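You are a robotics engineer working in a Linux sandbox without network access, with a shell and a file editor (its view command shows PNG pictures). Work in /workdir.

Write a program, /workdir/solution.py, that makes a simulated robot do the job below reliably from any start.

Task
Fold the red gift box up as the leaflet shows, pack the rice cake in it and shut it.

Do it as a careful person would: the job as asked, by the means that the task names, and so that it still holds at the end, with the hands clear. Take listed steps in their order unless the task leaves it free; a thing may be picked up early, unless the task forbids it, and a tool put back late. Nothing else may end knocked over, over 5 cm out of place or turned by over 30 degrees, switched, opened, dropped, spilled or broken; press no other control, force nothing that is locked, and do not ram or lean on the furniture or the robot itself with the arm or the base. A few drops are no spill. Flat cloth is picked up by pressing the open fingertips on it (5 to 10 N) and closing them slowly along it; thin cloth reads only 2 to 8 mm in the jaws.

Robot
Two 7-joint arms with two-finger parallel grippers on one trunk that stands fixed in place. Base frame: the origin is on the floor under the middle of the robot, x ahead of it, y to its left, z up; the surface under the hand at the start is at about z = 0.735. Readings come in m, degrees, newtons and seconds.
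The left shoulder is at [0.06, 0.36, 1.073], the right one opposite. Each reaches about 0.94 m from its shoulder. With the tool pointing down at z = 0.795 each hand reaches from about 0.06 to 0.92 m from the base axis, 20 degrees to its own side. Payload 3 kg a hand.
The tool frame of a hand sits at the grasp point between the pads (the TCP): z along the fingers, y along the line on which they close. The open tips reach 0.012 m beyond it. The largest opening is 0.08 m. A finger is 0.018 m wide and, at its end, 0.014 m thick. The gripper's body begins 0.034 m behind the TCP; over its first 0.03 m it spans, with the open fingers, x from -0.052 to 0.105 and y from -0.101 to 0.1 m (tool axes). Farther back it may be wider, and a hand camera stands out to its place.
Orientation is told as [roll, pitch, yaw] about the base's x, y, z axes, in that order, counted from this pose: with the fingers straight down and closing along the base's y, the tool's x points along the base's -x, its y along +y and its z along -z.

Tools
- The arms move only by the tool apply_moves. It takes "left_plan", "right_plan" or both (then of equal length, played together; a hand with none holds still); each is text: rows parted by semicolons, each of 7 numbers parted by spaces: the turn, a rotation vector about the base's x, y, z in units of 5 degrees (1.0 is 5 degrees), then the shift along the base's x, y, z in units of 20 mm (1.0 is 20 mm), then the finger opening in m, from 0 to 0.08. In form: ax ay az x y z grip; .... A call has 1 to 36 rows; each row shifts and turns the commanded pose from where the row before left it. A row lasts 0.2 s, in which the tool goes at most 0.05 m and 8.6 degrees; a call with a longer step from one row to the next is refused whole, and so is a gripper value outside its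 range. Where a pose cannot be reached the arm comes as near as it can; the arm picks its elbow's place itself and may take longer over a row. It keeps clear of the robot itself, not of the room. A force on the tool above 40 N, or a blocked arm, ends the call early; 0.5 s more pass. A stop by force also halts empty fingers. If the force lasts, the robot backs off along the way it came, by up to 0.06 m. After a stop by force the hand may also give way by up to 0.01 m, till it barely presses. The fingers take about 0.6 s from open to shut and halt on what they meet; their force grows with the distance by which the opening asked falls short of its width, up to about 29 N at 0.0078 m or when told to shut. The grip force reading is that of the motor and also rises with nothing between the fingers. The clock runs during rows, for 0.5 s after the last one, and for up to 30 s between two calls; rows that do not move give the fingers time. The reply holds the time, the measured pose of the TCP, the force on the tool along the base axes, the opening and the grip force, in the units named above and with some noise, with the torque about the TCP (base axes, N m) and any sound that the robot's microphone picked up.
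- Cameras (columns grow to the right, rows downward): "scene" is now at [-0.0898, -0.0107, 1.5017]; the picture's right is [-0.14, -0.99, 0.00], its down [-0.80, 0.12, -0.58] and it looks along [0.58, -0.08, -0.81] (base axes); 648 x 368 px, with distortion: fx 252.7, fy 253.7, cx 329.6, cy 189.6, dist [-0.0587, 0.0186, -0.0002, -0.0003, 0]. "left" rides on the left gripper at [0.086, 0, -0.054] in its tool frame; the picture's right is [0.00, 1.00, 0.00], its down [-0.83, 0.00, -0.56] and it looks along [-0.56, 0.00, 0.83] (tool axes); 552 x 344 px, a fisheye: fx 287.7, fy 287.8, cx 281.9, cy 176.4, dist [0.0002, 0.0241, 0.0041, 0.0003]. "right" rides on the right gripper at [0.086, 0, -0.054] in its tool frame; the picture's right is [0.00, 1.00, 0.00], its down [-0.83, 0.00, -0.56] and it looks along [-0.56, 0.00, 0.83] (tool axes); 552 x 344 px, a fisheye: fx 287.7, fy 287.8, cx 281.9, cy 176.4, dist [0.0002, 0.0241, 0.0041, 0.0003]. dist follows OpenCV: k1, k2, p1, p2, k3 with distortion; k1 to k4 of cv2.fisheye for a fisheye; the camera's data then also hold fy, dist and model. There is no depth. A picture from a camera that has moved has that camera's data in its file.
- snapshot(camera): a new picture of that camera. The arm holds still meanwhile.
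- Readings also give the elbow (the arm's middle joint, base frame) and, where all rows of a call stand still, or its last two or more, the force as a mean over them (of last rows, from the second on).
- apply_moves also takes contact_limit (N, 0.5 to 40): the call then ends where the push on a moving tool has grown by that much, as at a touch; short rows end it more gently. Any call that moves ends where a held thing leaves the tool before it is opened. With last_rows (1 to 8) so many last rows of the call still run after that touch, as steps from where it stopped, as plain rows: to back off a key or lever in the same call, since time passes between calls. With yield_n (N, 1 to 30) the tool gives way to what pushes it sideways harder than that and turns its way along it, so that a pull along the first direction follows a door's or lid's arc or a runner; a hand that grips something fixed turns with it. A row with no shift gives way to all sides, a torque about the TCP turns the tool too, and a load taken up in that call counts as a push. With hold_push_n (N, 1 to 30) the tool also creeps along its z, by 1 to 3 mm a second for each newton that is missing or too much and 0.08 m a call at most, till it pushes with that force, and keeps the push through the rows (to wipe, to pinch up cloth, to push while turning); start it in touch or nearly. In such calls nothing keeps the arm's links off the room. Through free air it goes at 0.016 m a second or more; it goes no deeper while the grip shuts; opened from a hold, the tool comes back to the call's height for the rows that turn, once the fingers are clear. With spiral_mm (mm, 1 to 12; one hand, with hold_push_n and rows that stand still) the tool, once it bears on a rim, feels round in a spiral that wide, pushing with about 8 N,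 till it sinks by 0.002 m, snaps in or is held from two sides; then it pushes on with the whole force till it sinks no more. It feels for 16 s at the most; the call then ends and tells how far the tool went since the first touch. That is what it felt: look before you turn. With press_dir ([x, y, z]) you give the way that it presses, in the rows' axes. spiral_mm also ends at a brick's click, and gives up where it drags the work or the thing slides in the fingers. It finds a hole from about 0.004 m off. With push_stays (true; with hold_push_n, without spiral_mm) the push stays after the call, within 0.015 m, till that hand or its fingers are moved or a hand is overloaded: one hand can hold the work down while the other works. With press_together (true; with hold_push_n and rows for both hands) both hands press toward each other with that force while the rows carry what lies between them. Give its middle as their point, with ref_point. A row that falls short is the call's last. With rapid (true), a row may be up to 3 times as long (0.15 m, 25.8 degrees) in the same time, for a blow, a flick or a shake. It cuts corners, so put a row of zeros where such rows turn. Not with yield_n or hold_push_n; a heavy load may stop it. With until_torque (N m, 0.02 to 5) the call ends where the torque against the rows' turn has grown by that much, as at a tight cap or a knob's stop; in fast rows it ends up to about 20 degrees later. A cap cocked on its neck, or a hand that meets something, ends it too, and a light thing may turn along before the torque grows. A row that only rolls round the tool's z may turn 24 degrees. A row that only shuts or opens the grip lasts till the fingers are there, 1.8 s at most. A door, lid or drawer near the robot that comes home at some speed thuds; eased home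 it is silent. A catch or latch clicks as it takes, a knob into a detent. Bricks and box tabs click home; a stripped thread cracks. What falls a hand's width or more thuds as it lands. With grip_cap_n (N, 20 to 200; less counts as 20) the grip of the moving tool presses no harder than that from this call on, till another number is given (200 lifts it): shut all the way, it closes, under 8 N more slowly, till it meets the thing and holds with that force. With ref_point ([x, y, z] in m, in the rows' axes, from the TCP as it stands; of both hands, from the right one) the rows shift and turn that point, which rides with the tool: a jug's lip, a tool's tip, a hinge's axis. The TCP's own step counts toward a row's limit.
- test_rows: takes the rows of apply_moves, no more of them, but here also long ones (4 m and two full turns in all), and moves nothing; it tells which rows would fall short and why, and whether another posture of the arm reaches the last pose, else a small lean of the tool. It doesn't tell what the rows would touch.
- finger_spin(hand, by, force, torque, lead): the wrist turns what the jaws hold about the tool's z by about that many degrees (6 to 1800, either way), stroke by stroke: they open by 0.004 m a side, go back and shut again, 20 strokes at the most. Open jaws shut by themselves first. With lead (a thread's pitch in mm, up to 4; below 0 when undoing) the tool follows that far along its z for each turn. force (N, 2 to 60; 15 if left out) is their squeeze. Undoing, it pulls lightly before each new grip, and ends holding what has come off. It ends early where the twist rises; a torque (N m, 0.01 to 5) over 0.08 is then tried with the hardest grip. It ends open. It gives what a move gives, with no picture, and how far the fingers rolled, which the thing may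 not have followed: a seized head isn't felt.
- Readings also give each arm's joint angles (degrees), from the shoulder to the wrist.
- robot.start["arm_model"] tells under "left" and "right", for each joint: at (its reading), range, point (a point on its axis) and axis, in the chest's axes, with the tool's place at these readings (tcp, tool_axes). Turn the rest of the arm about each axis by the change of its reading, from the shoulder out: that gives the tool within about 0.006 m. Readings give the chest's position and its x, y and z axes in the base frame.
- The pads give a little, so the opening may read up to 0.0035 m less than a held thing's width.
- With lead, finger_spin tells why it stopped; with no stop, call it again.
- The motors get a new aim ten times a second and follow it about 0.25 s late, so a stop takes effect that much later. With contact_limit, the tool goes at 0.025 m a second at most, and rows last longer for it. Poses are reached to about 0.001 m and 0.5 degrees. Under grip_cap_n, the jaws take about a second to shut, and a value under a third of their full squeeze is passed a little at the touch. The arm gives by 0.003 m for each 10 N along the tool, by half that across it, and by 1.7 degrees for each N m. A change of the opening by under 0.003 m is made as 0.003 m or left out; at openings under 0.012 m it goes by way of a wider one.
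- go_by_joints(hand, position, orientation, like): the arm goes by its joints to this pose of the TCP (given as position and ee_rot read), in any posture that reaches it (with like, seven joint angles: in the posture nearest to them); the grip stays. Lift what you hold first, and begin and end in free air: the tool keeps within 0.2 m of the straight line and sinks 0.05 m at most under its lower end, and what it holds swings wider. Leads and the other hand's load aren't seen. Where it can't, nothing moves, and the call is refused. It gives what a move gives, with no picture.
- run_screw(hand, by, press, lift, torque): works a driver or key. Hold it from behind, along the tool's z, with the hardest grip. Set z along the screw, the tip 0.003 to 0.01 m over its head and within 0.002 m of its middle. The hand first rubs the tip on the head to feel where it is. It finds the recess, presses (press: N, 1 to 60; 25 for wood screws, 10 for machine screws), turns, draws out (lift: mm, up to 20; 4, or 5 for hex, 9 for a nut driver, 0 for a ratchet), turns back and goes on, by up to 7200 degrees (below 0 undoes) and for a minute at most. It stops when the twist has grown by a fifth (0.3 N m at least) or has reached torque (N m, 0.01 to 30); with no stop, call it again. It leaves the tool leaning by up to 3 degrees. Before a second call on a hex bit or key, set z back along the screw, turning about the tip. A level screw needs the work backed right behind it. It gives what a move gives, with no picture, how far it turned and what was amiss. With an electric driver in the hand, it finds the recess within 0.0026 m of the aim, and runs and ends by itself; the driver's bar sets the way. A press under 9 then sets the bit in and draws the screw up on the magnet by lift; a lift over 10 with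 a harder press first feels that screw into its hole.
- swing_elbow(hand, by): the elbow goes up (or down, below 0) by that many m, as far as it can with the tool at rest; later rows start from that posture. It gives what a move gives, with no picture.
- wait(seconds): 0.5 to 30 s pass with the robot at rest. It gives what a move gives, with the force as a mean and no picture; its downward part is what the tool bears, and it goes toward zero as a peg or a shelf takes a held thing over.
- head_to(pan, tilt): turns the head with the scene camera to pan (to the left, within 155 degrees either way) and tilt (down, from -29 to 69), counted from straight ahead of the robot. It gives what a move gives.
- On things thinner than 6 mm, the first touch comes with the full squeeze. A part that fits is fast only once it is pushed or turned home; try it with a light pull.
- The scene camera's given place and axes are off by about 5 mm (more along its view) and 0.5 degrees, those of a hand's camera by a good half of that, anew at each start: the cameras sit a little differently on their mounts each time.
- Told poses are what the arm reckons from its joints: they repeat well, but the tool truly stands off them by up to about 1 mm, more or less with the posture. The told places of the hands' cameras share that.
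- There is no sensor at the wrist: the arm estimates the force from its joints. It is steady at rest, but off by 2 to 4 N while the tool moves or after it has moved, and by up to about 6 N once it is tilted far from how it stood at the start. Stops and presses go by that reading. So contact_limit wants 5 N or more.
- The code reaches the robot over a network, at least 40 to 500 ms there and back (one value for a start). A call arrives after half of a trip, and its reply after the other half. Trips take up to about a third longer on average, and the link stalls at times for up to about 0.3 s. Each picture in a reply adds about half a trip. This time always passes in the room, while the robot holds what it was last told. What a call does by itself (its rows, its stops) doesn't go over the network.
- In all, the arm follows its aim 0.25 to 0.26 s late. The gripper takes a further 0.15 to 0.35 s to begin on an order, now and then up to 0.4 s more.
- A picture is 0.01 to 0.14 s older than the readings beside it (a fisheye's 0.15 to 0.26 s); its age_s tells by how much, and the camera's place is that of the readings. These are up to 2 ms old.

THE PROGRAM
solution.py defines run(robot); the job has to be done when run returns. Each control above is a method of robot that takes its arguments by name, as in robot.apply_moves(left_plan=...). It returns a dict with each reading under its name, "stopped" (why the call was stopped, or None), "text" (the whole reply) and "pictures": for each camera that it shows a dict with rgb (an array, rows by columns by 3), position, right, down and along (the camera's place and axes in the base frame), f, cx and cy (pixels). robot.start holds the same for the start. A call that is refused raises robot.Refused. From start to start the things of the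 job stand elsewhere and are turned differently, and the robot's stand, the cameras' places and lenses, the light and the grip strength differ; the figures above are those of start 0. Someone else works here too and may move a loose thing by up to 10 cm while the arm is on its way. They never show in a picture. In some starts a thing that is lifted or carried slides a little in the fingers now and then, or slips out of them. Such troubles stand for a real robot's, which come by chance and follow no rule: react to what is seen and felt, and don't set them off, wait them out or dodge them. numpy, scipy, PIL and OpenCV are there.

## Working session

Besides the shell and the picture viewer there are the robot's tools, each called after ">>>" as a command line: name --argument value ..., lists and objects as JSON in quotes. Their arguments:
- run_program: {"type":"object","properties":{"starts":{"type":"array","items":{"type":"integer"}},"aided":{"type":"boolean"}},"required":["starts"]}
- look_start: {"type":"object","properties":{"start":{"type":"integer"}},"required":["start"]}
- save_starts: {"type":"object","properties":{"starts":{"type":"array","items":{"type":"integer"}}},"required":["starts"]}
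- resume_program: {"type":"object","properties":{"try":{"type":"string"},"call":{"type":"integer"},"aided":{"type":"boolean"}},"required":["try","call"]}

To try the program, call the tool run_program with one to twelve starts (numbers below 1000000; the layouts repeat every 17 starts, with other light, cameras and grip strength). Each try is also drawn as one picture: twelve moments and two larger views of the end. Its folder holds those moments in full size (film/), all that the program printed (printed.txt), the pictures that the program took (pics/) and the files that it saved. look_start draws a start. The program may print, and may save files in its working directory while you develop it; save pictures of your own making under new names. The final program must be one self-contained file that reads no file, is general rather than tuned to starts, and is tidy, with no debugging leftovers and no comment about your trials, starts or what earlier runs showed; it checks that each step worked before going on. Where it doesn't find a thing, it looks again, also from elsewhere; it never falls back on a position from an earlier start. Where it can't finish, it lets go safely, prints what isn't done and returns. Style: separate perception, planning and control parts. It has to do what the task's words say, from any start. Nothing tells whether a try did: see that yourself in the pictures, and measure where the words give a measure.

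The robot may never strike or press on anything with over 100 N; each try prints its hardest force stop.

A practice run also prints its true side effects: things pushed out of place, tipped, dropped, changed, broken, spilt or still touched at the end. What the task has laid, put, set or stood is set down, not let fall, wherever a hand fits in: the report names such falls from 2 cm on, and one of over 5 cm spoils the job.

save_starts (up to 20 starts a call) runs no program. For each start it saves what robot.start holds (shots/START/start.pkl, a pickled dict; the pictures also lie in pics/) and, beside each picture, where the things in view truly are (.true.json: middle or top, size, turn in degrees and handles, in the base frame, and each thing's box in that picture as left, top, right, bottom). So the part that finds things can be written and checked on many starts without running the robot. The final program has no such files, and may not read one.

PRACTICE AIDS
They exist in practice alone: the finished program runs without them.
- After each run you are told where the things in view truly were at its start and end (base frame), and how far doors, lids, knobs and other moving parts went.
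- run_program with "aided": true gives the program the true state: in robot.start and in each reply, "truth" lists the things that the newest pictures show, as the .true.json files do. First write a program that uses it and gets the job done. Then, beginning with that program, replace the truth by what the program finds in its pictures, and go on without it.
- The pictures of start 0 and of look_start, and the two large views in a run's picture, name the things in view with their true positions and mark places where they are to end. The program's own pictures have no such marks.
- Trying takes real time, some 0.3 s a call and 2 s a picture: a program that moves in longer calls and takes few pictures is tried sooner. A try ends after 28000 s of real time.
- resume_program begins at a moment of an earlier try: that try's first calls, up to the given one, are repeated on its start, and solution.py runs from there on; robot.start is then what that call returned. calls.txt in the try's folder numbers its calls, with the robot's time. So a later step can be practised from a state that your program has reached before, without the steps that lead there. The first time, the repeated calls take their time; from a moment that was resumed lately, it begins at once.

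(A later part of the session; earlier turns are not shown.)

```bash
cd /workdir; cat src/c_plan.py
```

```text
# ---------------------------------------------------------------------------------------------
# Planning
# ---------------------------------------------------------------------------------------------

FRONT, BACK = (-HALF_WIDTH, CARD / 2), (HALF_WIDTH, CARD / 2)  # (u, z) of the two long creases


def attitude(yaw=0.0, back=0.0, side=0.0):
    """Tool axes. At yaw 0 the jaws close along v, camera in front; the wrist leans to +u by back, to +v by side."""
    return turn("y", back) @ turn("x", -side) @ turn("z", yaw) @ FINGERS_DOWN


def put(spot, point, axes, gap):
    """The pose that brings a spot of the tool to a point."""
    return Pose(np.asarray(point, float) - axes @ np.asarray(spot, float), axes, gap)


def pad(finger, point, axes, gap):
    """The end of the pad of the finger on the tool's +y (1) or -y (-1) side is at the point."""
    return put((0, finger * gap / 2, TIP), point, axes, gap)


def tips(point, axes, gap):
    """The fingertips stand on the point, with their lowest corner at its height."""
    corners = np.array([(x, y, z) for x, z in ((-9, 8.5), (-5.5, TIP), (5.5, TIP), (9, 8.5))
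                        for y in (-gap / 2 - 13, gap / 2 + 13)])
    pose = put((0, 0, TIP), point, axes, gap)
    return shifted(pose, z=point[2] - (corners @ axes[2] + pose.point[2]).min())


def shifted(pose, u=0.0, v=0.0, z=0.0):
    return pose._replace(point=pose.point + (u, v, z))


def drawn_back(pose, distance):
    return pose._replace(point=pose.point - distance * pose.axes[:, 2])


def at_height(pose, z):
    return shifted(pose, z=z - pose.point[2])


def about(crease, radius, elevation, v):
    """A point at that radius from a long crease; elevation counts from +u."""
    c, s = cos_sin(elevation)
    return np.array([crease[0] + radius * c, v, crease[1] + radius * s])


def mirror(pose):
    flip = np.diag([1.0, -1.0, 1.0])
    return Pose(flip @ pose.point, flip @ pose.axes @ flip, pose.gap)


def both(step, way, rows=1):
    """The right hand goes the way, and the left one its mirror image."""
    return beat(step, rows, right=way, left=[mirror(pose) for pose in way])


HAND_ROOM = np.array([(25, 355), (47, 225), (82, 170)])  # corners (u, v) of the left hand's room beside the box


def cake_clearance(workplace, cake):
    """How far the cake lies from the left hand's room, and from where the hand that takes it would meet the box."""
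    hull, middle = workplace.from_base(cake_hull(cake))[:, None, :2], workplace.from_base(cake.centre)[:2]
    return min((hull - HAND_ROOM).max(2).min(),
               np.linalg.norm(np.maximum(np.abs(middle - (57, 0)) - (108, 100), 0)) - 115)


def choose_workplace(board, cake=None):
    """Of the places on the board that are clear of the leaflet and the cake, the one that the arms reach best."""
    def fits(place):
        floor = board.from_base(place.to_base([(u, v, 0) for u, v in PANELS["floor"].outline]))
        return ((np.abs(floor[:, :2]) < BOARD_HALF - 15).all() and board.from_base(place.origin)[0] <= -115
                and (cake is None or cake_clearance(place, cake) >= 10))

    def strain(place):
        x, y, _ = place.origin
        return np.hypot(2.5 * (x - 455), y + 160 - 1.5 * max(x - 470, 0))
    places = [GROUND.moved(x, y, yaw=-2) for x in range(410, 541, 5)
              for y in range(-260, -39, 5) if x <= 490 or y >= -90]
    return min(filter(fits, places), key=strain, default=None)


def choose_cake_place(board, workplace):
    """On the table along the left edge of the board, no farther off than it takes."""
    cakes = [Cake(board.to_base((u, BOARD_HALF[1] + 65, CAKE_SIZE[2] / 2 - BOARD)), board.yaw, 0)
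             for u in range(-60, 151, 10)]
    return max(cakes, key=lambda cake: min(cake_clearance(workplace, cake), 25))


def draw_back(now, hands):
    return [beat(BRISK, **{hand: shifted(drawn_back(now[hand], 30), z=30) for hand in hands})]


def survey(view):
    """Both hands look down on the blank: first from the front, then from the sides."""
    pose = (tips((20, -150, 240), attitude(back=15), 76), tips((50, -175, 200), attitude(90), 76))[view]
    return [both(FAST, [pose])._replace(free=True)]


WING_EDGE, FLAP_EDGE = (200, 110), (57, 185)


def slide_forward(distance, left, right):
    """Each hand pushes the far edge of the lid wing or of the side flap on its side."""
    def pusher(edge, pushed, z):
        return tips((edge[0] - pushed, -edge[1], z), attitude(90, back=-12), 4)

    def pushers(pushed, z):
        return dict(left=mirror(pusher(left, pushed, z)), right=pusher(right, pushed, z))
    return [fly(**pushers(-8, 60)),
            beat(BRISK, **pushers(-8, 8)),
            beat(SLOW, **pushers(-8, -0.6)),
            beat(7, **pushers(distance, -0.6)),
            beat(BRISK, **pushers(distance - 4, 20)),
            both(FAST, [tips((40, -165, 150), attitude(90), 76)])]


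def swung(pose, pivot, axis, angle):
    """The pose after a turn about a line through the pivot."""
    swing = turn(axis, angle)
    return Pose(swing @ (pose.point - pivot) + pivot, swing @ pose.axes, pose.gap)


def wall_grip(angle, v, gap=0, reach=40):
    """Jaws astride the front wall, which stands at that angle from flat."""
    return Pose(about(FRONT, reach, 180 - angle, v), attitude(-90, back=angle - 90), gap)


def front_scoop(u, z, back=-26, side=0):
    return pad(-1, (u, 18, z), attitude(-90, back, side), 24)


def floor_holder(u, z):
    return tips((u, -95, z), attitude(back=30), 76)


def scoop_arc(crease, radius, end):
    start = [front_scoop(-104, -3), front_scoop(-100, 0, -28), front_scoop(-97, 5, -32)]
    arc = [front_scoop(*about(crease, radius, 180 - a, 0)[::2], -32, np.interp(a, (25, 90), (0, 18)))
           for a in steps(600 / radius, end)]
    return start, arc


def touch_blank(now, u):
    return [fly(right=[at_height(now["right"], max(now["right"].point[2], 36)), floor_holder(u, 26)]),
            beat(BRISK, right=floor_holder(u, 11)),
            beat(SLOW, right=floor_holder(u, -1))]


def bear_down(now, hand, depth):
    return [beat(SLOW, **{hand: shifted(now[hand], z=-depth)})]


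def scoop_front_edge(now, start):
    return [fly(left=[at_height(now["left"], max(now["left"].point[2], 56)), front_scoop(-112, 40)]),
            beat(BRISK, left=front_scoop(-112, 6)),
            beat(SLOW, left=[front_scoop(-112, -3), *start])]


def ease_back_crease(now):
    """With the back wall held down, lifting the front edge bends the back crease, so the lid stands off the board."""
    start, arc = scoop_arc(BACK, 142, 52)
    down = [shifted(pose, u=-3) for pose in arc[::-1]] + [front_scoop(-110, -3)]
    return [*scoop_front_edge(now, start), beat(BRISK, left=arc), beat(BRISK, left=down)]


def leave_front_edge():
    return [beat(BRISK, left=[front_scoop(-130, -2), front_scoop(-130, 50)])]


def fold_front_wall(now):
    start, arc = scoop_arc(FRONT, 50, 132)
    return [*scoop_front_edge(now, start),
            beat(FOLD, left=arc),
            beat(rows=2),
            beat(BRISK, left=arc[::-1][:7] + [front_scoop(-90, 66, -32, 10)])]


def hold_side_flap():
    def holder(z):
        return tips((-4, 166, z), attitude(-90, side=24), 46)
    return [fly(left=[shifted(holder(90), u=-60, v=-30), holder(40)]),
            beat(BRISK, left=holder(11)),
            beat(3, left=holder(-1))]


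def fold_back_wall(now, wall, v, gap):
    """The fingers get under the far edge of the lid and bring it over."""
    def pusher(radius, elevation):
        return put((9, 0, TIP), about(BACK, radius, elevation, v), attitude(back=18), gap)
    under, above = max(wall - 3, 5), pusher(208, wall + 11)
    arc = [pusher(196, under)] + [pusher(182, a) for a in steps(under + 11, 140)]
    return [fly(right=[shifted(now["right"], z=35), shifted(above, u=-90, v=-60, z=40), shifted(above, z=25)]),
            beat(BRISK, right=pusher(208, under)),
            beat(FOLD, right=arc[:2]),
            beat(30, right=arc[2:]),
            beat(rows=2),
            beat(right=arc[::-1][:6] + [pusher(228, 72)])]


def take_front_wall(now, angle):
    grip = wall_grip(angle, 70, 30, reach=32)
    return [fly(left=[at_height(now["left"], 100), drawn_back(grip, 70)], right=tips((60, -220, 200), attitude(), 76)),
            beat(BRISK, left=grip),
            beat(left=grip._replace(gap=0))]


def ear_point(end, wall, fold, along, up):
    """A point of the right ear of the front (-1) or back (1) wall: along from its hinge, up from the wall's foot."""
    (cw, sw), (cf, sf) = cos_sin(wall), cos_sin(fold)
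    return np.array([end * (HALF_WIDTH + up * cw - along * sf * sw), -95 - along * cf,
                     CARD / 2 + up * sw + along * sf * cw])


def fold_ear(end, wall):
    """The pad of the outer finger meets the free edge of the front (-1) or back (1) ear aslant and sweeps it round."""
    slant = 45 if end > 0 else 35
    axes = attitude(end * slant, back=-10 if end > 0 else 0, side=-6)

    def pusher(fold):
        along, up = np.interp(fold, (45, 90), (40, 32)), np.interp(fold, (45, 90), (30, 24))
        return pad(-1, ear_point(end, wall, fold, along, up) - (0, 0, 9), axes, 40)
    c, s = cos_sin(slant)
    start = shifted(pusher(0), u=end * 12 * s, v=-12 * c)
    arc = [pusher(fold) for fold in steps(0, 130 if end > 0 else 122, 15)]
    return [fly(right=at_height(start, 95)),
            beat(BRISK, right=start),
            beat(FOLD, right=arc),
            beat(),
            beat(BRISK, right=arc[::-1][:5] + [shifted(arc[3], u=end * 4, v=-4)]),
            beat(right=at_height(arc[3], 95))]


def carry(now, u, v, yaw):
    """The free hand goes along, which keeps it out of the way and the box in its sight."""
    return [beat(BRISK, **{hand: shifted(swung(now[hand], np.zeros(3), "z", yaw), u, v) for hand in HANDS})]


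def beside(radius, elevation, inward=0.0, z=CARD / 2):
    """A point at that radius from a line along the right side; elevation counts from outward."""
    c, s = cos_sin(elevation)
    return np.array([0, -HALF_LENGTH + inward - radius * c, z + radius * s])


def raise_side(now, pivot, tilt):
    """The left hand tips the box about v = pivot; the right one gets a pad under the side flap and folds it up."""
    def scoop(point):
        return pad(-1, point, attitude(side=-27), 44)
    tipped = swung(now["left"], np.array([0, pivot, 0]), "x", -tilt)
    arc = [scoop(beside(np.interp(a, (20, 90), (112, 100)), a)) for a in steps(16, 106)]
    return [fly(right=[at_height(now["right"], 100), scoop((0, -240, 70))]),
            beat(BRISK, left=tipped, right=scoop((0, -238, 12))),
            beat(FOLD, right=scoop((0, -217, 14))),
            beat(FOLD, left=now["left"], right=arc[0]),
            beat(BRISK, right=arc),
            beat(),
            beat(BRISK, right=arc[::-1][:5] + [scoop(beside(135, 45))])]


def let_go_front(now):
    opened = now["left"]._replace(gap=30)
    return [beat(left=opened), beat(left=[drawn_back(opened, 50), tips((-20, 230, 170), attitude(-45), 40)])]


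def lid_grip(wall, lid, gap, low=False):
    """The left jaws astride the left edge of the lid; they reach past the wing at its upper end."""
    along, v, lean = (62, 85, 45) if low else (70, 80, 50)
    return Pose(on_lid(wall, lid, along, 0, v), attitude(90, back=90 - lid, side=lean), gap)


def take_lid(now, wall, lid, low=False):
    grip = lid_grip(wall, lid, 46, low)
    return [fly(left=[at_height(now["left"], 190), drawn_back(grip, 70)]),
            beat(BRISK, left=grip),
            beat(left=grip._replace(gap=0))]


def set_gap(now, hand, gap):
    return [beat(**{hand: now[hand]._replace(gap=gap)})]


def retake_lid(wall, lid, low):
    return [beat(FOLD, left=lid_grip(wall, lid, 30, low)), beat(left=lid_grip(wall, lid, 0, low))]


def swing_lid(now, angle):
    return [beat(FOLD, left=[swung(now["left"], about(BACK, 0, 0, 0), "y", -a) for a in steps(0, angle)[1:]])]


def let_go_lid(now):
    opened = now["left"]._replace(gap=40)
    return [beat(left=opened), beat(left=drawn_back(opened, 70))]


def palm(u, v, z, lean=10, back=-23):
    """The inner edge of the right palm, where it meets the back of the rear finger, is at the point."""
    return put((-20, -25, -34), (u, v, z), attitude(90, back=back, side=-lean), 0)


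def bar_side(now):
    """The palm lays the side flap over while the fingers right the front wall; the wall top then locks both ears.

    The hand leans toward the robot until it is down, or the wall's edge would jam on the finger's sloping back.
    """
    rise = [palm(-88, v, z, 14, 0) for v, z in ((-230, 58), (-204, 58), (-184, 76), (-160, 88), (-125, 88))]
    return [fly(right=[at_height(now["right"], 130), at_height(rise[0], 80)]),
            beat(BRISK, right=rise),
            beat(BRISK, right=palm(-98, -100, 86)),
            beat(FOLD, right=palm(-98, -77, 86)),
            beat(FOLD, right=palm(-44, -75, 89)),
            beat(FOLD, right=palm(-42, -72, 69, 5)),
            beat(SLOW, right=[palm(-37, -70, 65, 2, -10), palm(-35, -68, 62, 0, 0), palm(-35, -64, 55, 0, 0)]),
            beat()]


def lift_bar(now):
    return [beat(FOLD, right=shifted(now["right"], u=-12, z=3)),
            beat(BRISK, right=[palm(-64, -90, 100, 8, 0), palm(-75, -170, 130, 8, 0)])]


ROLL_U = -15


def side_jaws(inward, z, side, gap):
    return put((0, 0, TIP), beside(0, 0, inward, z) + (ROLL_U, 0, 0), attitude(side=side), gap)


def roll_side(pinned):
    """The back of the inner finger rolls the flap over the ears, until the jaws stand astride the double wall.

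    A flap that the ears pin down is first lifted with the jaws shut, so that the outer finger clears the board.
    """
    def pusher(point, lean=15, gap=64):
        return put((0, gap / 2 + 13, TIP), point + (ROLL_U, 0, 0), attitude(side=-lean), gap)
    if pinned:
        rise = [pusher(beside(np.interp(a, (20, 55), (114, 103)), a), np.interp(a, (30, 70), (30, 15)), 0)
                for a in steps(7, 70, 9)]
        lift = [beat(FOLD, right=rise[:3]), beat(BRISK, right=rise[3:]), beat(right=pusher(beside(104, 74)), rows=3)]
    else:
        rise = [pusher(beside(104, a)) for a in steps(30, 74)]
        lift = [beat(BRISK, right=rise)]
    over = [pusher(beside(np.interp(a, (90, 180), (44, 50)), a, 3.4, 62)) for a in steps(100, 180, 20)]
    return [fly(right=[at_height(shifted(rise[0], v=-34), 150), shifted(rise[0], v=-24)]),
            *lift,
            beat(BRISK, right=pusher(beside(104, 88))),
            beat(FOLD, right=over),
            beat(right=side_jaws(15, 47, -13, 48), rows=3),
            beat(FOLD, right=[side_jaws(17, 38, -10, 48), side_jaws(14, 22, 0, 48)])]


DOUBLE_WALL = 9.3


def seat_side():
    return [beat(FOLD, right=side_jaws(5, 22, 0, 24), rows=3)]


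def squeeze_side(gap, z=22):
    """The jaws swing the inner wall up against the ears, which brings its tab over the slot."""
    return [beat(SLOW, right=side_jaws(4, z, 0, 15)), beat(right=side_jaws(4, z, 0, gap)), beat(rows=2)]


def press_side(gap, z):
    """The palm comes down on the wall top."""
    return [beat(2, right=side_jaws(4, z, 0, gap)), beat(rows=2)]


def clamp_side():
    grip = side_jaws(4, 26, 0, 32)
    return [fly(right=[tips((-10, -220, 150), attitude(40, side=-25), 32), shifted(drawn_back(grip, 80), u=-15, v=-50),
                       drawn_back(grip, 60)]),
            beat(BRISK, right=grip),
            beat(right=grip._replace(gap=0))]


def leave_side(now):
    opened = now["right"]._replace(gap=24)
    return [beat(right=opened),
            beat(BRISK, right=drawn_back(opened, 50)),
            beat(right=[shifted(drawn_back(opened, 80), v=-60), PARKED])]


def on_lid(wall, lid, along, depth, v):
    """A point along the lid from its hinge and at a depth in front of its inner face; lid counts from +u."""
    c, s = cos_sin(lid)
    return about(BACK, WALL, wall, v) + (along * c - depth * s, 0, along * s + depth * c)


PARKED = tips((0, -240, 170), attitude(70, side=-25), 40)


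def park(now):
    return [beat(right=[at_height(now["right"], max(now["right"].point[2], 150)), PARKED])]


def push_lid_back(now, wall):
    def pusher(lid, depth=0):
        return put((-9, 0, TIP), on_lid(wall, lid, 116, depth, -60), attitude(), 0)
    arc = [pusher(lid) for lid in steps(wall, -12)]
    start = pusher(wall, 24)
    return [fly(right=[at_height(now["right"], 230), at_height(start, 230)]),
            beat(BRISK, right=start),
            beat(BRISK, right=arc),
            beat(),
            beat(BRISK, right=[pusher(lid) for lid in steps(0, 60)] + [pusher(60, 30)]),
            beat(right=[shifted(pusher(60, 30), v=-130), PARKED])]


def set_lid(now, wall, lid, stages):
    """The left hand, which holds the lid, takes the back wall and the lid through the stages, each a pair of angles."""
    def moved(to_wall, to_lid):
        pose = swung(now["left"], on_lid(wall, lid, 0, 0, 0), "y", lid - to_lid)
        return shifted(pose, *(on_lid(to_wall, lid, 0, 0, 0) - on_lid(wall, lid, 0, 0, 0)))
    stages = np.array([(wall, lid), *stages])
    return [beat(FOLD, left=[moved(*angles) for angles in np.linspace(a, b, 6)[1:]])
            for a, b in zip(stages, stages[1:])]


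CAKE_GAP = 34.2  # asking for this gap gives a grip that holds the cake without denting it


def cake_frame(cake):
    """At the middle of the cake with v along it, whichever way round suits the left wrist."""
    return Frame(cake.centre, (cake.yaw + 165) % 180 - 75)


def cake_jaws(z, gap):
    return Pose(np.array([0.0, 0.0, z]), attitude(-90), gap)


def over_cake(now, z):
    return [fly(left=[at_height(now["left"], max(now["left"].point[2], z)), cake_jaws(z, 72)])]


def astride_cake():
    return [beat(SLOW + 1, left=cake_jaws(CAKE_GRIP_HEIGHT, 72))]


def lift_cake():
    return [beat(left=cake_jaws(CAKE_GRIP_HEIGHT, CAKE_GAP)), beat(rows=3), beat(FOLD, left=cake_jaws(26, CAKE_GAP))]


def set_cake_down(now):
    return [beat(30, left=[at_height(now["left"], 70), cake_jaws(70, CAKE_GAP)]),
            beat(FOLD, left=cake_jaws(CAKE_GRIP_HEIGHT + 2, CAKE_GAP)),
            beat(left=cake_jaws(CAKE_GRIP_HEIGHT + 2, 60)),
            beat(BRISK, left=cake_jaws(110, 60))]


CAKE_LOW = Pose(np.array([7, 0, 45.0]), attitude(-90, back=-14), CAKE_GAP)


def bring_cake(now):
    """The cake is turned beside the box, clear of the folded wing; the hand leans toward the robot, off the lid."""
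    over = shifted(CAKE_LOW, u=-10, z=85)
    return [beat(BRISK, left=at_height(now["left"], 130)),
            beat(30, left=[shifted(over, v=np.clip(now["left"].point[1], 220, 300)), over])]


def lay_cake(v):
    """The hand goes down at v as far as the fingers fit between the walls."""
    low = shifted(CAKE_LOW, v=v)
    opened = low._replace(gap=48)
    return [beat(BRISK, left=[shifted(low, u=-10, z=85), shifted(low, z=40)]),
            beat(FOLD, left=low),
            beat(left=opened),
            beat(BRISK, left=shifted(opened, u=-10, z=90))]


def fold_wing(now, wall, lid):
    """The rear finger, reaching in from the side, sweeps the right wing round."""
    def pusher(depth, v):
        return put((-7, -30, TIP), on_lid(wall, lid, 54, depth, v), attitude(90, back=90 - lid, side=-52), 60)
    start = pusher(-25, -124)
    arc = [pusher(*spot) for spot in ((-3, -124), (18, -118), (32, -105), (38, -88), (35, -72), (30, -58))]
    clear = drawn_back(now["right"], 60)
    return [fly(right=[clear, tips((clear.point[0], -170, 170), attitude(45, side=-25), 60), drawn_back(start, 50)]),
            beat(BRISK, right=start),
            beat(FOLD, right=arc),
            beat(),
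            beat(BRISK, right=[arc[4], arc[3], pusher(36, -125)]),
            beat(right=drawn_back(pusher(36, -125), 50))]


def on_tuck(wall, lid, fold, radius, v):
    """A point on the outside of the tuck flap."""
    c, s = cos_sin(fold)
    return on_lid(wall, lid, LID + radius * c + CARD / 2 * s, radius * s - CARD / 2 * c, v)


def fold_tuck(wall, lid):
    """The front finger sweeps the tuck flap over; the other one stays behind the lid."""
    def pusher(fold):
        behind = np.interp(lid + fold, (150, 190), (13, 0))
        return put((0, -38 - behind, TIP), on_tuck(wall, lid, fold, 38, 30), attitude(-90), 76)
    arc = [pusher(fold) for fold in steps(0, 130, 15)]
    start = shifted(arc[0], u=14)
    return [fly(left=[shifted(start, v=150, z=50), shifted(start, z=50)]),
            beat(BRISK, left=start),
            beat(FOLD, left=arc),
            beat(),
            beat(BRISK, left=[pusher(100), pusher(70), shifted(pusher(70), z=25)])]


def take_side_wall(now):
    grip = Pose(np.array([-25, 95, 54.0]), attitude(back=-32), 28)
    return [fly(left=[shifted(now["left"], u=-40, v=110), drawn_back(grip, 110), drawn_back(grip, 50)]),
            beat(BRISK, left=grip),
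            beat(left=grip._replace(gap=0))]


def wing_jaws(wall, lid, outward=0.0):
    """Astride the lid's right edge: the outer fingertip presses the wing in, the inner one lies on the lid."""
    axes = turn("y", 0.45 * (90 - lid)) @ turn("z", -45) @ attitude(back=45)
    return pad(-1, on_lid(wall, lid, 58, 22, -84 - outward), axes, 35)


def take_wings(wall, lid):
    near = wing_jaws(wall, lid, 22)
    return [both(FAST, [drawn_back(near, 50)])._replace(free=True),
            both(BRISK, [near]),
            both(SLOW, [wing_jaws(wall, lid)])]


def wings_in(wall, start, end):
    return [both(SLOW + 2, [wing_jaws(wall, lid) for lid in steps(start, end, 8)[1:]])]


def crease_lid(wall):
    """The outer fingers pass outside the walls; the inner ones push the lid on, so that it keeps the wings in."""
    def jaws(lid, outward):
        pose = wing_jaws(wall, 147, outward)
        return shifted(pose, *(on_lid(wall, lid, 62, 0, 0) - on_lid(wall, 147, 62, 0, 0)))
    return [both(SLOW + 2, [jaws(147, 20), jaws(158, 26), jaws(166, 26)]),
            both(FOLD, [jaws(lid, 26) for lid in (150, 135, 120)]),
            both(FAST, [drawn_back(jaws(115, 30), 50)])]


def hold_wall_top():
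    def holder(z):
        return put((5.5, 0, TIP), (-8, 102.5, z), attitude(-90, side=22), 40)
    return [fly(left=shifted(holder(100), v=25)), beat(BRISK, left=holder(68)), beat(3, left=holder(54.5))]


RIDGE_GAP, RIDGE_LEAN = 31, 28


def ridge_jaws(wall, lid, fold, lean, gap, radius=38):
    """The right hand is astride the ridge between lid and tuck flap, with its front pad's end on the flap."""
    return pad(1, on_tuck(wall, lid, fold, radius, 5), attitude(90, back=-lean, side=-15), gap)


def take_ridge(wall, lid, fold):
    """The front finger folds the tuck flap under the lid, which stays up until the flap has passed the front wall."""
    start = ridge_jaws(wall, lid, fold, RIDGE_LEAN, 56, 40)
    arc = [ridge_jaws(wall, *angles, RIDGE_LEAN, 56, 40) for angles in ((lid, 80), (134, 95), (138, 110), (143, 122))]
    return [fly(right=drawn_back(start, 50)), beat(BRISK, right=drawn_back(start, 8)), beat(SLOW, right=[start, *arc])]


def lower_lid(wall):
    return [beat(SLOW, 2, right=ridge_jaws(wall, 146, 123, RIDGE_LEAN, 44)),
            beat(SLOW, 2, right=ridge_jaws(wall, 148, 124, RIDGE_LEAN, RIDGE_GAP)),
            beat(SLOW, right=ridge_jaws(wall, 153, 124, RIDGE_LEAN, RIDGE_GAP))]


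def tuck_in(wall):
    """The front finger guides the flap in behind the front wall while the rear one rocks the lid down."""
    def jaws(lid, fold, lean):
        radius = (RIDGE_GAP * cos_sin(180 - lid + lean)[1] - CARD / 2) / cos_sin(fold)[1]
        return ridge_jaws(wall, lid, fold, lean, RIDGE_GAP, radius)
    return [beat(SLOW, right=[jaws(*stage) for stage in ((158, 116, 24), (163, 106, 15), (168, 99, 6), (174, 94, -4))])]


def press_lid():
    """Without leaving the lid, the fingertips slide to its front edge and press it down."""
    def presser(z):
        return tips((-22, 5, z), attitude(90, side=-15), RIDGE_GAP)
    return [beat(2, right=presser(64)),
            beat(2, right=presser(59)),
            beat(rows=2),
            beat(SLOW, right=presser(68)),
            beat(BRISK, right=presser(110))]


def press_lid_home():
    """Shut jaws keep off the front edge, so they cannot lift the lid again as they leave."""
    def presser(z):
        return tips((-16, 0, z), attitude(90, side=-15), 0)
    return [fly(right=presser(120)),
            beat(FOLD, right=presser(72)),
            beat(3, right=presser(60)),
            beat(rows=2),
            beat(BRISK, right=presser(110))]
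```

```bash
cd /workdir; cat src/d_job.py
```

```text
# ---------------------------------------------------------------------------------------------
# The job, step by step
# ---------------------------------------------------------------------------------------------

PLAIN, MIRRORED = 1, -1  # mirrored, a plan for the right hand and side is played by the left hand on the left side
SIDE = {PLAIN: "right", MIRRORED: "left"}
TRIES = 3
ARM_STIFFNESS = 4.5  # N for each mm


class GiveUp(Exception):
    """A step did not work however often it was tried."""


class Job:
    def __init__(self, robot):
        self.arms = Arms(robot)
        self.eyes = Eyes(self.arms)
        self.box = self.board = self.cake = None
        self.seen = FLAT
        self.moved_last = ()

    # Means that all steps share

    def now(self, side):
        return self.arms.aimed(self.box.frame.mirrored(side))

    def angle(self, crease):
        return self.box.angles[crease]

    def wall_and_lid(self):
        return self.angle("back wall"), self.angle("back wall") + self.angle("lid")

    def expect(self, angles, shift=0):
        self.box = Box(self.box.frame.moved(shift), {**self.box.angles, **angles})

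    def play(self, side, beats, later=(), **options):
        """After a stop, a hand that holds the box goes back to where it began."""
        frame, before = self.box.frame.mirrored(side), self.now(side)
        hands = {hand for each in beats for hand in each.ways}
        pinching = {hand for hand in hands if self.arms.pinches(frame.hand(hand))}
        self.moved_last = [frame.hand(hand) for hand in hands]
        try:
            self.arms.play(frame, beats, later, **options)
        except Trouble:
            pinching = {hand for hand in pinching if self.arms.pinches(frame.hand(hand))}
            holders = {hand: before[hand] for hand in HANDS if hand not in hands or hand in pinching}
            if holders:
                self.arms.play(frame, [beat(FOLD, **holders)])
            raise

    def within_reach(self, side, plans):
        """The first of the plans that stretches neither arm, else the one that stretches them least."""
        frame = self.box.frame.mirrored(side)

        def stretch(plan):
            return max(self.arms.arm[frame.hand(hand)].stretch(frame.pose_to_base(pose)) for each in plan
                       for hand, way in each.ways.items() for pose in way)
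        return min(plans, key=lambda plan: max(stretch(plan), 1))

    def bear_down(self, side, hand, force):
        """A hand that touches the card sinks or rises until it presses with about that force."""
        missing = force - self.arms.force(self.box.frame.mirrored(side).hand(hand))[2]
        if abs(missing) > 3:
            self.play(side, bear_down(self.now(side), hand, np.clip(missing / ARM_STIFFNESS, -3, 3.5)))

    def back_off(self):
        free = [hand for hand in self.moved_last if not self.arms.pinches(hand)]
        if free:
            with contextlib.suppress(Trouble):
                self.arms.play(GROUND, draw_back(self.arms.aimed(GROUND), free))

    def look(self, changed=()):
        """Measures the box anew; if it is not to be made out, again from farther off."""
        for _ in range(TRIES):
            held = any(map(self.arms.pinches, HANDS))
            box = locate_box(self.box, self.eyes.views(), changed, self.seen, 1.2 if held else 3)
            if box:
                self.box, self.seen = box, box.angles
                return
            self.back_off()
        raise GiveUp("the box is not to be seen")

    def attempt(self, what, step, *arguments):
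        """Repeats a step until it tells that it has worked."""
        for _ in range(TRIES):
            try:
                if step(*arguments):
                    return
                print(f"Trying to {what}: it has not worked yet.")
            except Trouble as trouble:
                print(f"Trying to {what}: {trouble}.")
                self.back_off()
                if self.board:
                    self.look([crease for crease in ("front wall", "back wall", "lid") if self.angle(crease) < 80])
        raise GiveUp(f"could not {what}")

    def folded(self, crease, expected, least):
        """Looks whether a crease has been folded far enough."""
        self.expect({crease: expected})
        self.look([crease])
        return (self.angle(crease) - least) * (expected - least) >= 0

    def hold(self, side, hand, plan):
        """Unless the hand pinches card already, it takes hold by the plan."""
        def take():
            self.play(side, plan(self.now(side)))
            if not self.arms.pinches(holder):
                raise Trouble("the jaws are empty")
            return True
        holder = self.box.frame.mirrored(side).hand(hand)
        if not self.arms.pinches(holder):
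            self.attempt("take hold of the box", take)

    def hold_front_wall(self, side=PLAIN):
        self.hold(side, "left", lambda now: take_front_wall(now, self.angle("front wall")))

    def hold_right_wall(self):
        self.hold(PLAIN, "right", lambda _: clamp_side())

    def hold_left_wall(self):
        self.hold(PLAIN, "left", take_side_wall)

    def hold_lid(self, low):
        self.hold(MIRRORED, "left", lambda now: take_lid(now, *self.wall_and_lid(), low))

    def regrip_lid(self, changed, low):
        """Lets the box settle on the board before it is measured."""
        self.play(MIRRORED, set_gap(self.now(MIRRORED), "left", 30))
        self.look(changed)
        self.play(MIRRORED, retake_lid(*self.wall_and_lid(), low))

    # Finding things and making room

    def survey(self):
        blank = find_blank(self.eyes.views())
        if not blank:
            pan, tilt = self.arms.reply["head pan, tilt"]
            self.arms.call("head_to", pan=-20 * np.sign(pan), tilt=tilt)
            self.arms.play(GROUND.moved(420, -120), survey(0))
            return False
        self.box, views = blank, []
        for view in (0, 1):
            self.play(PLAIN, survey(view))
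            views += self.eyes.views()
        blank = self.eyes.calibrate(find_blank(views) or blank, views)
        if blank:
            self.box, self.board = blank, find_board(views, blank.frame)
            self.cake = find_cake(views, self.board, self.board.origin, 560)
        return bool(blank)

    def search_cake(self):
        """The left hand looks down where the cake was last seen, then round about."""
        middle = self.cake.centre if self.cake else self.board.to_base((-60, BOARD_HALF[1], 20))
        for u, v in ((0, 0), (-120, 60), (-60, -150), (-140, -330)):
            frame = cake_frame(self.cake or Cake(middle, 90, 0))
            frame = Frame(middle + (u, v, 0), frame.yaw if u == v == 0 else 0)
            self.arms.play(frame, over_cake(self.arms.aimed(frame), 190))
            cake = find_cake(self.eyes.views(), self.board, frame.origin, 260)
            if cake:
                self.cake = cake
                return
        raise GiveUp("the rice cake is not to be seen")

    def make_room(self):
        self.arms.spread_elbows()
        self.attempt("find the flat box", self.survey)
        if not self.cake:
            self.search_cake()
        if not choose_workplace(self.board, self.cake):
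            self.attempt("move the rice cake aside", self.move_cake_aside)

    def move_cake_aside(self):
        place = choose_cake_place(self.board, self.workplace())
        self.attempt("pick the rice cake up", self.pick_cake)
        self.set_cake_down(place)
        self.search_cake()
        self.play(PLAIN, survey(1))
        return np.linalg.norm(self.cake.centre - place.centre) < 40

    def workplace(self):
        return choose_workplace(self.board, self.cake) or choose_workplace(self.board) or self.board.moved(-160)

    # Leaflet step 2: front and back wall

    def fold_long_walls(self):
        side = MIRRORED if self.box.frame.yaw > 20 else PLAIN
        self.attempt("ease the back crease", self.ease_back_crease, side)
        self.attempt("fold the front wall", self.fold_front_wall, side)
        self.attempt("fold the back wall", self.fold_back_wall, side)
        self.attempt("bring the box to the workplace", self.carry_box, side)
        if side == MIRRORED:
            self.play(side, let_go_front(self.now(side)))
            self.look()

    def overhang(self):
        return -BOARD_HALF[0] - self.board.from_base(self.box.frame.to_base((-HALF_WIDTH - WALL, 0, 0)))[0]

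    def slide_to_edge(self):
        distance = 22 - self.overhang()
        choices = (WING_EDGE, WING_EDGE), (WING_EDGE, FLAP_EDGE), (FLAP_EDGE, WING_EDGE)
        self.play(PLAIN, self.within_reach(PLAIN, [slide_forward(distance, *edges) for edges in choices]))
        self.expect({}, -distance)
        self.look()
        return self.overhang() > 12

    def offer_front_edge(self):
        """A pad only gets under the front edge where that overhangs the board."""
        if self.overhang() < 12 and self.angle("front wall") < 12:
            self.attempt("slide the blank over the board's edge", self.slide_to_edge)

    def press_blank(self, side, u, force):
        self.play(side, touch_blank(self.now(side), u))
        self.bear_down(side, "right", force)

    def ease_back_crease(self, side):
        self.offer_front_edge()
        self.press_blank(side, 70, 22)
        self.play(side, ease_back_crease(self.now(side)))
        self.press_blank(side, 12, 27)
        self.play(side, leave_front_edge())
        self.expect({"front wall": 0}, 3)
        return self.folded("back wall", 11, 6)

    def fold_front_wall(self, side):
        self.offer_front_edge()
        if self.now(side)["right"].point[2] > 25:
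            self.press_blank(side, 12, 27)
        self.play(side, fold_front_wall(self.now(side)))
        self.expect({"back wall": 11}, 2)
        return self.folded("front wall", 64, 48)

    def fold_back_wall(self, side):
        self.play(side, hold_side_flap())
        self.bear_down(side, "left", 18)
        wall = max(self.angle("back wall"), 11)
        plans = [fold_back_wall(self.now(side), wall, v, gap) for v, gap in ((10, 76), (-32, 40))]
        self.play(side, self.within_reach(side, plans))
        self.expect({}, -6)
        return self.folded("back wall", 61, 46)

    def carry_box(self, side):
        self.hold_front_wall(side)
        frame, target = self.box.frame.mirrored(side), self.workplace()
        self.play(side, carry(self.now(side), *frame.from_base(target.origin)[:2], side * (target.yaw - frame.yaw)))
        self.box = self.box._replace(frame=target)
        self.look()
        return np.linalg.norm(self.box.frame.origin - target.origin) < 15 and abs(self.box.frame.yaw - target.yaw) < 6

    # Leaflet steps 3 and 4: ears and outer walls

    def fold_ears_and_flaps(self):
        for end in ("back", "front"):
            self.attempt(f"fold the right {end} ear", self.fold_ear, PLAIN, end)
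        self.attempt("raise the right side", self.raise_side, PLAIN)
        self.expect({"back wall": self.angle("back wall") + 3})
        self.hold_lid(low=False)
        self.play(PLAIN, let_go_front(self.now(PLAIN)))
        self.look()
        for end in ("front", "back"):
            self.attempt(f"fold the left {end} ear", self.fold_ear, MIRRORED, end)
        self.regrip_lid(["back wall"], low=False)
        self.attempt("raise the left side", self.raise_side, MIRRORED)

    def hold_for_side(self, side):
        if side == PLAIN:
            self.hold_front_wall()
        else:
            self.hold_lid(low=False)

    def fold_ear(self, side, end):
        self.hold_for_side(side)
        self.play(side, fold_ear(1 if end == "back" else -1, self.angle(f"{end} wall") + 1))
        self.expect({"back wall": min(self.angle("back wall"), 53)})
        return self.folded(f"{SIDE[side]} {end} ear", 70, 48)

    def raise_side(self, side):
        self.hold_for_side(side)
        self.play(side, raise_side(self.now(side), *{PLAIN: (224, 4), MIRRORED: (98, 6.5)}[side]))
        return self.folded(f"{SIDE[side]} outer wall", 45, 32)

    # Leaflet step 5: inner walls

    def fold_double_walls(self):
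        self.attempt("set the front and back wall upright", self.bar_left_side)
        self.attempt("fold the right double wall", self.fold_double_wall, PLAIN)
        self.hold_lid(low=True)
        self.lift_bar()
        self.attempt("fold the left double wall", self.fold_double_wall, MIRRORED)

    def bar_left_side(self):
        """The left palm holds the left flap over the ears, and so both long walls, while the right side is folded."""
        self.hold_lid(low=False)
        if self.angle("left wall top") > 70:
            self.lift_bar()
        self.attempt("right the back wall", self.right_back_wall)
        self.play(MIRRORED, bar_side(self.now(MIRRORED)))
        self.play(MIRRORED, let_go_lid(self.now(MIRRORED)))
        self.play(PLAIN, park(self.now(PLAIN)))
        self.expect({"front wall": 84, "back wall": 85, "lid": 0, "right outer wall": 18,
                     "left outer wall": 90, "left wall top": 90, "left front ear": 90, "left back ear": 90}, 15)
        self.look(["back wall", "front wall", "right outer wall"])
        return min(self.angle("front wall"), self.angle("back wall")) > 72

    def right_back_wall(self):
        self.hold_lid(low=False)
        self.play(MIRRORED, swing_lid(self.now(MIRRORED), 85 - self.angle("back wall")))
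        self.expect({"lid": 4}, -5)
        return self.folded("back wall", 80, 66)

    def lift_bar(self):
        self.play(MIRRORED, lift_bar(self.now(MIRRORED)))
        self.expect({"left outer wall": 47, "left wall top": 54, "left front ear": 83})
        self.regrip_lid(["left outer wall"], low=True)

    def fold_double_wall(self, side):
        outer, top, inner = (f"{SIDE[side]} {part}" for part in ("outer wall", "wall top", "inner wall"))
        if side == MIRRORED:
            self.hold_lid(low=True)
        self.arms.heard = ""
        with contextlib.suppress(Trouble):
            self.play(side, roll_side(side == PLAIN or self.angle(outer) < 34))
            self.latch(side)
        latched = "click" in self.arms.heard
        if latched:
            self.expect({outer: 90, top: 82, inner: 98, f"{SIDE[side]} front ear": 90, f"{SIDE[side]} back ear": 90,
                         "front wall": 88, "back wall": 88})
            if side == MIRRORED:
                self.play(side, let_go_lid(self.now(side)))
        self.play(side, leave_side(self.now(side)))
        self.look([] if latched else [outer, top, inner])
        return latched

    def latch(self, side):
        """The tab lies over its slot when the double wall is squeezed just flat; a harder squeeze keeps it up."""
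        hand, asked = SIDE[side], 7.0
        self.play(side, seat_side())
        for _ in range(7):
            self.play(side, squeeze_side(asked, 21))
            gap, grip = self.arms.gap(hand), self.arms.grip(hand)
            if gap < DOUBLE_WALL - 1.5:
                return
            for stroke in (press_side(asked, 10.5), squeeze_side(asked, 13)):
                if "click" not in self.arms.heard:
                    self.play(side, stroke)
            if "click" in self.arms.heard:
                self.play(side, squeeze_side(0, 20))
                return
            stiffness = np.clip(grip / max(gap - asked, 0.5), 2, 8)
            asked = max(DOUBLE_WALL - (10 if gap < DOUBLE_WALL + 0.5 else max(12, grip + 3)) / stiffness, 0)

    # The rice cake

    def open_lid(self):
        self.attempt("fold the left lid wing", self.fold_wing, MIRRORED)
        self.attempt("bend the lid back", self.push_lid_back)
        self.play(PLAIN, leave_side(self.now(PLAIN)))
        self.look()

    def push_lid_back(self):
        self.hold_right_wall()
        self.play(MIRRORED, push_lid_back(self.now(MIRRORED), self.angle("back wall")))
        return self.folded("lid", -53, -38)

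    def holds_cake(self):
        return self.arms.aim["left"].gap == CAKE_GAP and self.arms.grip("left") > 2.5

    def cake_stays(self):
        """Looks whether the cake still lies where the hand is going."""
        before, self.cake = self.cake, follow_cake(self.eyes.views(), self.board, self.cake)
        if not self.cake:
            self.cake = before
            raise Trouble("the rice cake is out of sight")
        return np.linalg.norm(self.cake.centre - before.centre) < 12

    def pick_cake(self):
        self.moved_last = ["left"]
        self.search_cake()
        for _ in range(TRIES):
            frame = cake_frame(self.cake)
            self.arms.play(frame, over_cake(self.arms.aimed(frame), 70))
            if self.cake_stays():
                break
        frame = cake_frame(self.cake)
        self.arms.play(frame, over_cake(self.arms.aimed(frame), 50)[:1])
        self.arms.play(frame, astride_cake(), contact_limit=6)
        if not self.cake_stays():
            raise Trouble("the rice cake has moved")
        self.arms.play(frame, lift_cake())
        if not self.holds_cake():
            self.set_cake_down(self.cake)
        return self.holds_cake()

    def set_cake_down(self, place):
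        frame = cake_frame(place)
        self.arms.play(frame, set_cake_down(self.arms.aimed(frame)))
        self.cake = place

    def pack_cake(self):
        self.attempt("pack the rice cake", self.lay_cake)
        self.play(MIRRORED, park(self.now(MIRRORED)))

    def lay_cake(self):
        if not self.holds_cake():
            self.attempt("pick the rice cake up", self.pick_cake)
        self.play(PLAIN, bring_cake(self.now(PLAIN)), lay_cake(0))
        if self.holds_cake():
            cake = find_held_cake(self.eyes.views(), self.arms.aim["left"])
            self.play(PLAIN, lay_cake(np.clip(-self.box.frame.from_base(cake.centre)[1], -30, 30)))
        self.look()
        return cake_is_inside(self.box, self.eyes.views())

    # Leaflet steps 6 and 7: wings, tuck flap and lid

    def fold_lid_flaps(self):
        self.attempt("right the lid", self.right_lid)
        self.attempt("fold the tuck flap", self.fold_tuck)
        self.hold_left_wall()
        self.play(MIRRORED, let_go_lid(self.now(MIRRORED)))
        self.look(["lid"])
        self.attempt("fold the right lid wing", self.fold_wing, PLAIN)
        self.play(PLAIN, park(self.now(PLAIN)))
        self.play(MIRRORED, leave_side(self.now(MIRRORED)))
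        self.look(["lid"])

    def right_lid(self):
        self.hold_lid(low=True)
        self.play(MIRRORED, set_lid(self.now(MIRRORED), *self.wall_and_lid(), [(88, 103), (88, 85)]))
        return self.folded("lid", -2, -15)

    def fold_tuck(self):
        self.hold_lid(low=True)
        self.play(PLAIN, fold_tuck(*self.wall_and_lid()))
        return self.folded("tuck flap", 66, 48)

    def fold_wing(self, side):
        if side == PLAIN:
            self.hold_left_wall()
        else:
            self.hold_right_wall()
        wall, lid = self.wall_and_lid()
        self.play(side, fold_wing(self.now(side), wall, lid + 3))
        self.expect({"lid": self.angle("lid") - 7 * (side == PLAIN)})
        return self.folded(f"{SIDE[side]} lid wing", 74, 52)

    def shut_lid(self):
        self.attempt("shut the lid", self.close_lid)

    def close_lid(self):
        if self.angle("lid") < 24:
            self.attempt("guide the wings into the box", self.guide_wings)
        if self.angle("lid") < 62:
            self.tuck_flap_in()
        if self.lid_stays_down():
            self.play(MIRRORED, press_lid_home())
            if self.lid_stays_down() and self.angle("lid") > 82:
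                return True
        self.expect({"lid": 46, "tuck flap": 48})
        return False

    def guide_wings(self):
        wall, lid = self.wall_and_lid()
        self.play(PLAIN, take_wings(wall, lid) + wings_in(wall, lid, 147) + crease_lid(wall))
        self.expect({"left lid wing": 87, "right lid wing": 87, "tuck flap": 63}, -4)
        return self.folded("lid", 35, 24)

    def tuck_flap_in(self):
        self.play(MIRRORED, hold_wall_top())
        if self.angle("lid") < 40:
            self.expect({"lid": 41}, 3)
        self.look()
        wall, lid = self.wall_and_lid()
        fold = min(self.angle("tuck flap"), 64)
        self.play(MIRRORED, take_ridge(wall, lid, fold) + lower_lid(wall) + tuck_in(wall) + press_lid())

    def lid_stays_down(self):
        """With both hands clear, the lid springs up again unless its flap is in the box."""
        for side in (PLAIN, MIRRORED):
            self.play(side, park(self.now(side)))
        self.expect({"lid": 90, "tuck flap": 88})
        self.look(["lid"])
        return lid_is_down(self.box, self.eyes.views())

    def let_go(self):
        if self.holds_cake():
            self.set_cake_down(self.cake)
        now = self.arms.aimed(GROUND)
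        self.arms.play(GROUND, [beat(**{hand: now[hand]._replace(gap=max(now[hand].gap, 24)) for hand in HANDS})])
        for _ in range(2):
            self.arms.play(GROUND, draw_back(self.arms.aimed(GROUND), HANDS))


def run(robot):
    job = Job(robot)
    stages = [("finding the things", job.make_room),
              ("front and back wall", job.fold_long_walls),
              ("ears and outer walls", job.fold_ears_and_flaps),
              ("inner walls", job.fold_double_walls),
              ("opening the lid", job.open_lid),
              ("packing the rice cake", job.pack_cake),
              ("lid wings and tuck flap", job.fold_lid_flaps),
              ("shutting the lid", job.shut_lid)]
    for index, (_, stage) in enumerate(stages):
        try:
            stage()
        except (GiveUp, Trouble) as reason:
            print(f"Stopped: {reason}. Not done: {', '.join(name for name, _ in stages[index:])}.")
            with contextlib.suppress(Trouble):
                job.let_go()
            return
    print("The box is folded, packed and shut.")
```

```bash
cd /workdir; cat dev/g4.py; cat dev/x2.py; grep -n "CAKE_GRIP_HEIGHT\|CAKE_SIZE" src/b_perception.py | head; ls runs | grep -v "^05[23]\|^046\|^036" | tail -70 | tr '\n' ' '
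```

```text
import numpy as np
def run(robot):
    out=[]
    def rd(r): out.append('%.1f/%.1f%s@%.1f'%(r['left_finger_gap']*1000,r['left_grip_force'],'!' if r['stopped'] else '',r['time_s'])); return r
    def rows(*gs,**k): return robot.apply_moves(left_plan=';'.join('0 0 0 0 0 %g %g'%((g[1]/20,g[0]/1000) if isinstance(g,tuple) else (0,g/1000)) for g in gs),**k)
    def dn(*gs): return [(g,-6/len(gs)) for g in gs]
    U=[72,(72,6)]
    for name,a,b in eval(ORDER):
        out.append('| '+name); rows(*a); rd(rows(*b)); rd(robot.wait(seconds=0.5)); r=rd(robot.wait(seconds=1))
        if r['left_finger_gap']<0.037 and r['left_grip_force']<3.5: break
    rows(72); print('X',*out)
import json,glob,sys,numpy as np
for run in sorted(sum([glob.glob('/workdir/runs/'+p) for p in sys.argv[1:]],[])):
    try: L=[json.loads(l) for l in open(run+'/log.jsonl')]
    except Exception: continue
    print(run.split('/')[-1]); prev=None; cake=None; show=0; R={}
    for r in L:
        for t in r.get('truth',[]):
            if t['name']=='rice cake': cake=t
        old=dict(R); R.update(r)
        a=r.get('args',{}); p=a.get('left_plan')
        if not p or not cake: continue
        rows=np.array([[float(x) for x in w.split()] for w in p.split(';')]); g=rows[:,6]*1000
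        near=np.linalg.norm(np.array(R['left_position'])-cake['centre'])<0.04
        if near and R['left_finger_gap']<0.046:
            seq=[]; 
            for x,m in zip(g,np.abs(rows[:,:6]).sum(1)>1e-3):
                k='%.1f%s'%(x,'m'*int(m))
                if seq and seq[-1][0]==k: seq[-1][1]+=1
                else: seq.append([k,1])
            print('  ',r['n'],'t%.1f-%.1f'%(old.get('time_s',0),R['time_s']),'from %.1f'%(old.get('left_finger_gap',0)*1000),' '.join('%sx%d'%tuple(s) for s in seq),'->%.1f/%.1f'%(R['left_finger_gap']*1000,R['left_grip_force']),'F',R['left_force'],'dz%.0f'%((R['left_position'][2]-cake['centre'][2])*1000),'cz%.0f t%d'%(cake['centre'][2]*1000,cake['tilt']),{k:v for k,v in a.items() if 'plan' not in k} or '',(R['stopped'] or '')[:60])
11:CAKE_SIZE = np.array([142.0, 43.0, 41.0])
12:CAKE_GRIP_HEIGHT = 6  # the jaws take the cake this far above its middle
397:                      for angle in np.arange(16) * np.pi / 8]) * CAKE_SIZE / 2
401:    return CAKE_HULL * (1 + 2 * margin / CAKE_SIZE) @ (turn("z", cake.yaw) @ turn("y", cake.pitch)).T + cake.centre
408:    return TABLE_TOP + CAKE_SIZE[2] / 2 + (BOARD / max(1, 2 * off_board) if off_board < 1 else 0)
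432:    frame = Frame((*near[:2], TABLE_TOP + (BOARD + CAKE_SIZE[2]) / 2), 0)
455:    return fit_cake(Cake(jaws.point + CAKE_GRIP_HEIGHT * jaws.axes[:, 2], yaw, 0), views)[0]
009_start1 010_start1 011_start1 012_start1 013_start1 014_start16 015_start16 016_start16 017_start16 018_start1 019_start1 020_start1 021_start1 022_start1 023_start1 024_start1 025_start1 026_start1 027_start0 027_start2 027_start7 028_start1 028_start16 028_start2 028_start6 029_start16 030_start0 030_start1 030_start16 030_start2 030_start6 031_start0 032_start12 032_start16 032_start5 032_start8 033_start16 034_start12 034_start16 034_start5 034_start8 035_start1 035_start10 035_start16 035_start3 035_start5 035_start8 037_start0 037_start14 037_start4 038_start14 039_start14 040_start14 041_start10 041_start14 041_start31 041_start4 041_start48 042_start14 043_start14 044_start14 045_start14 047_start103 047_start116 047_start14 047_start31 048_start14 049_start14 050_start14 051_start116 
```

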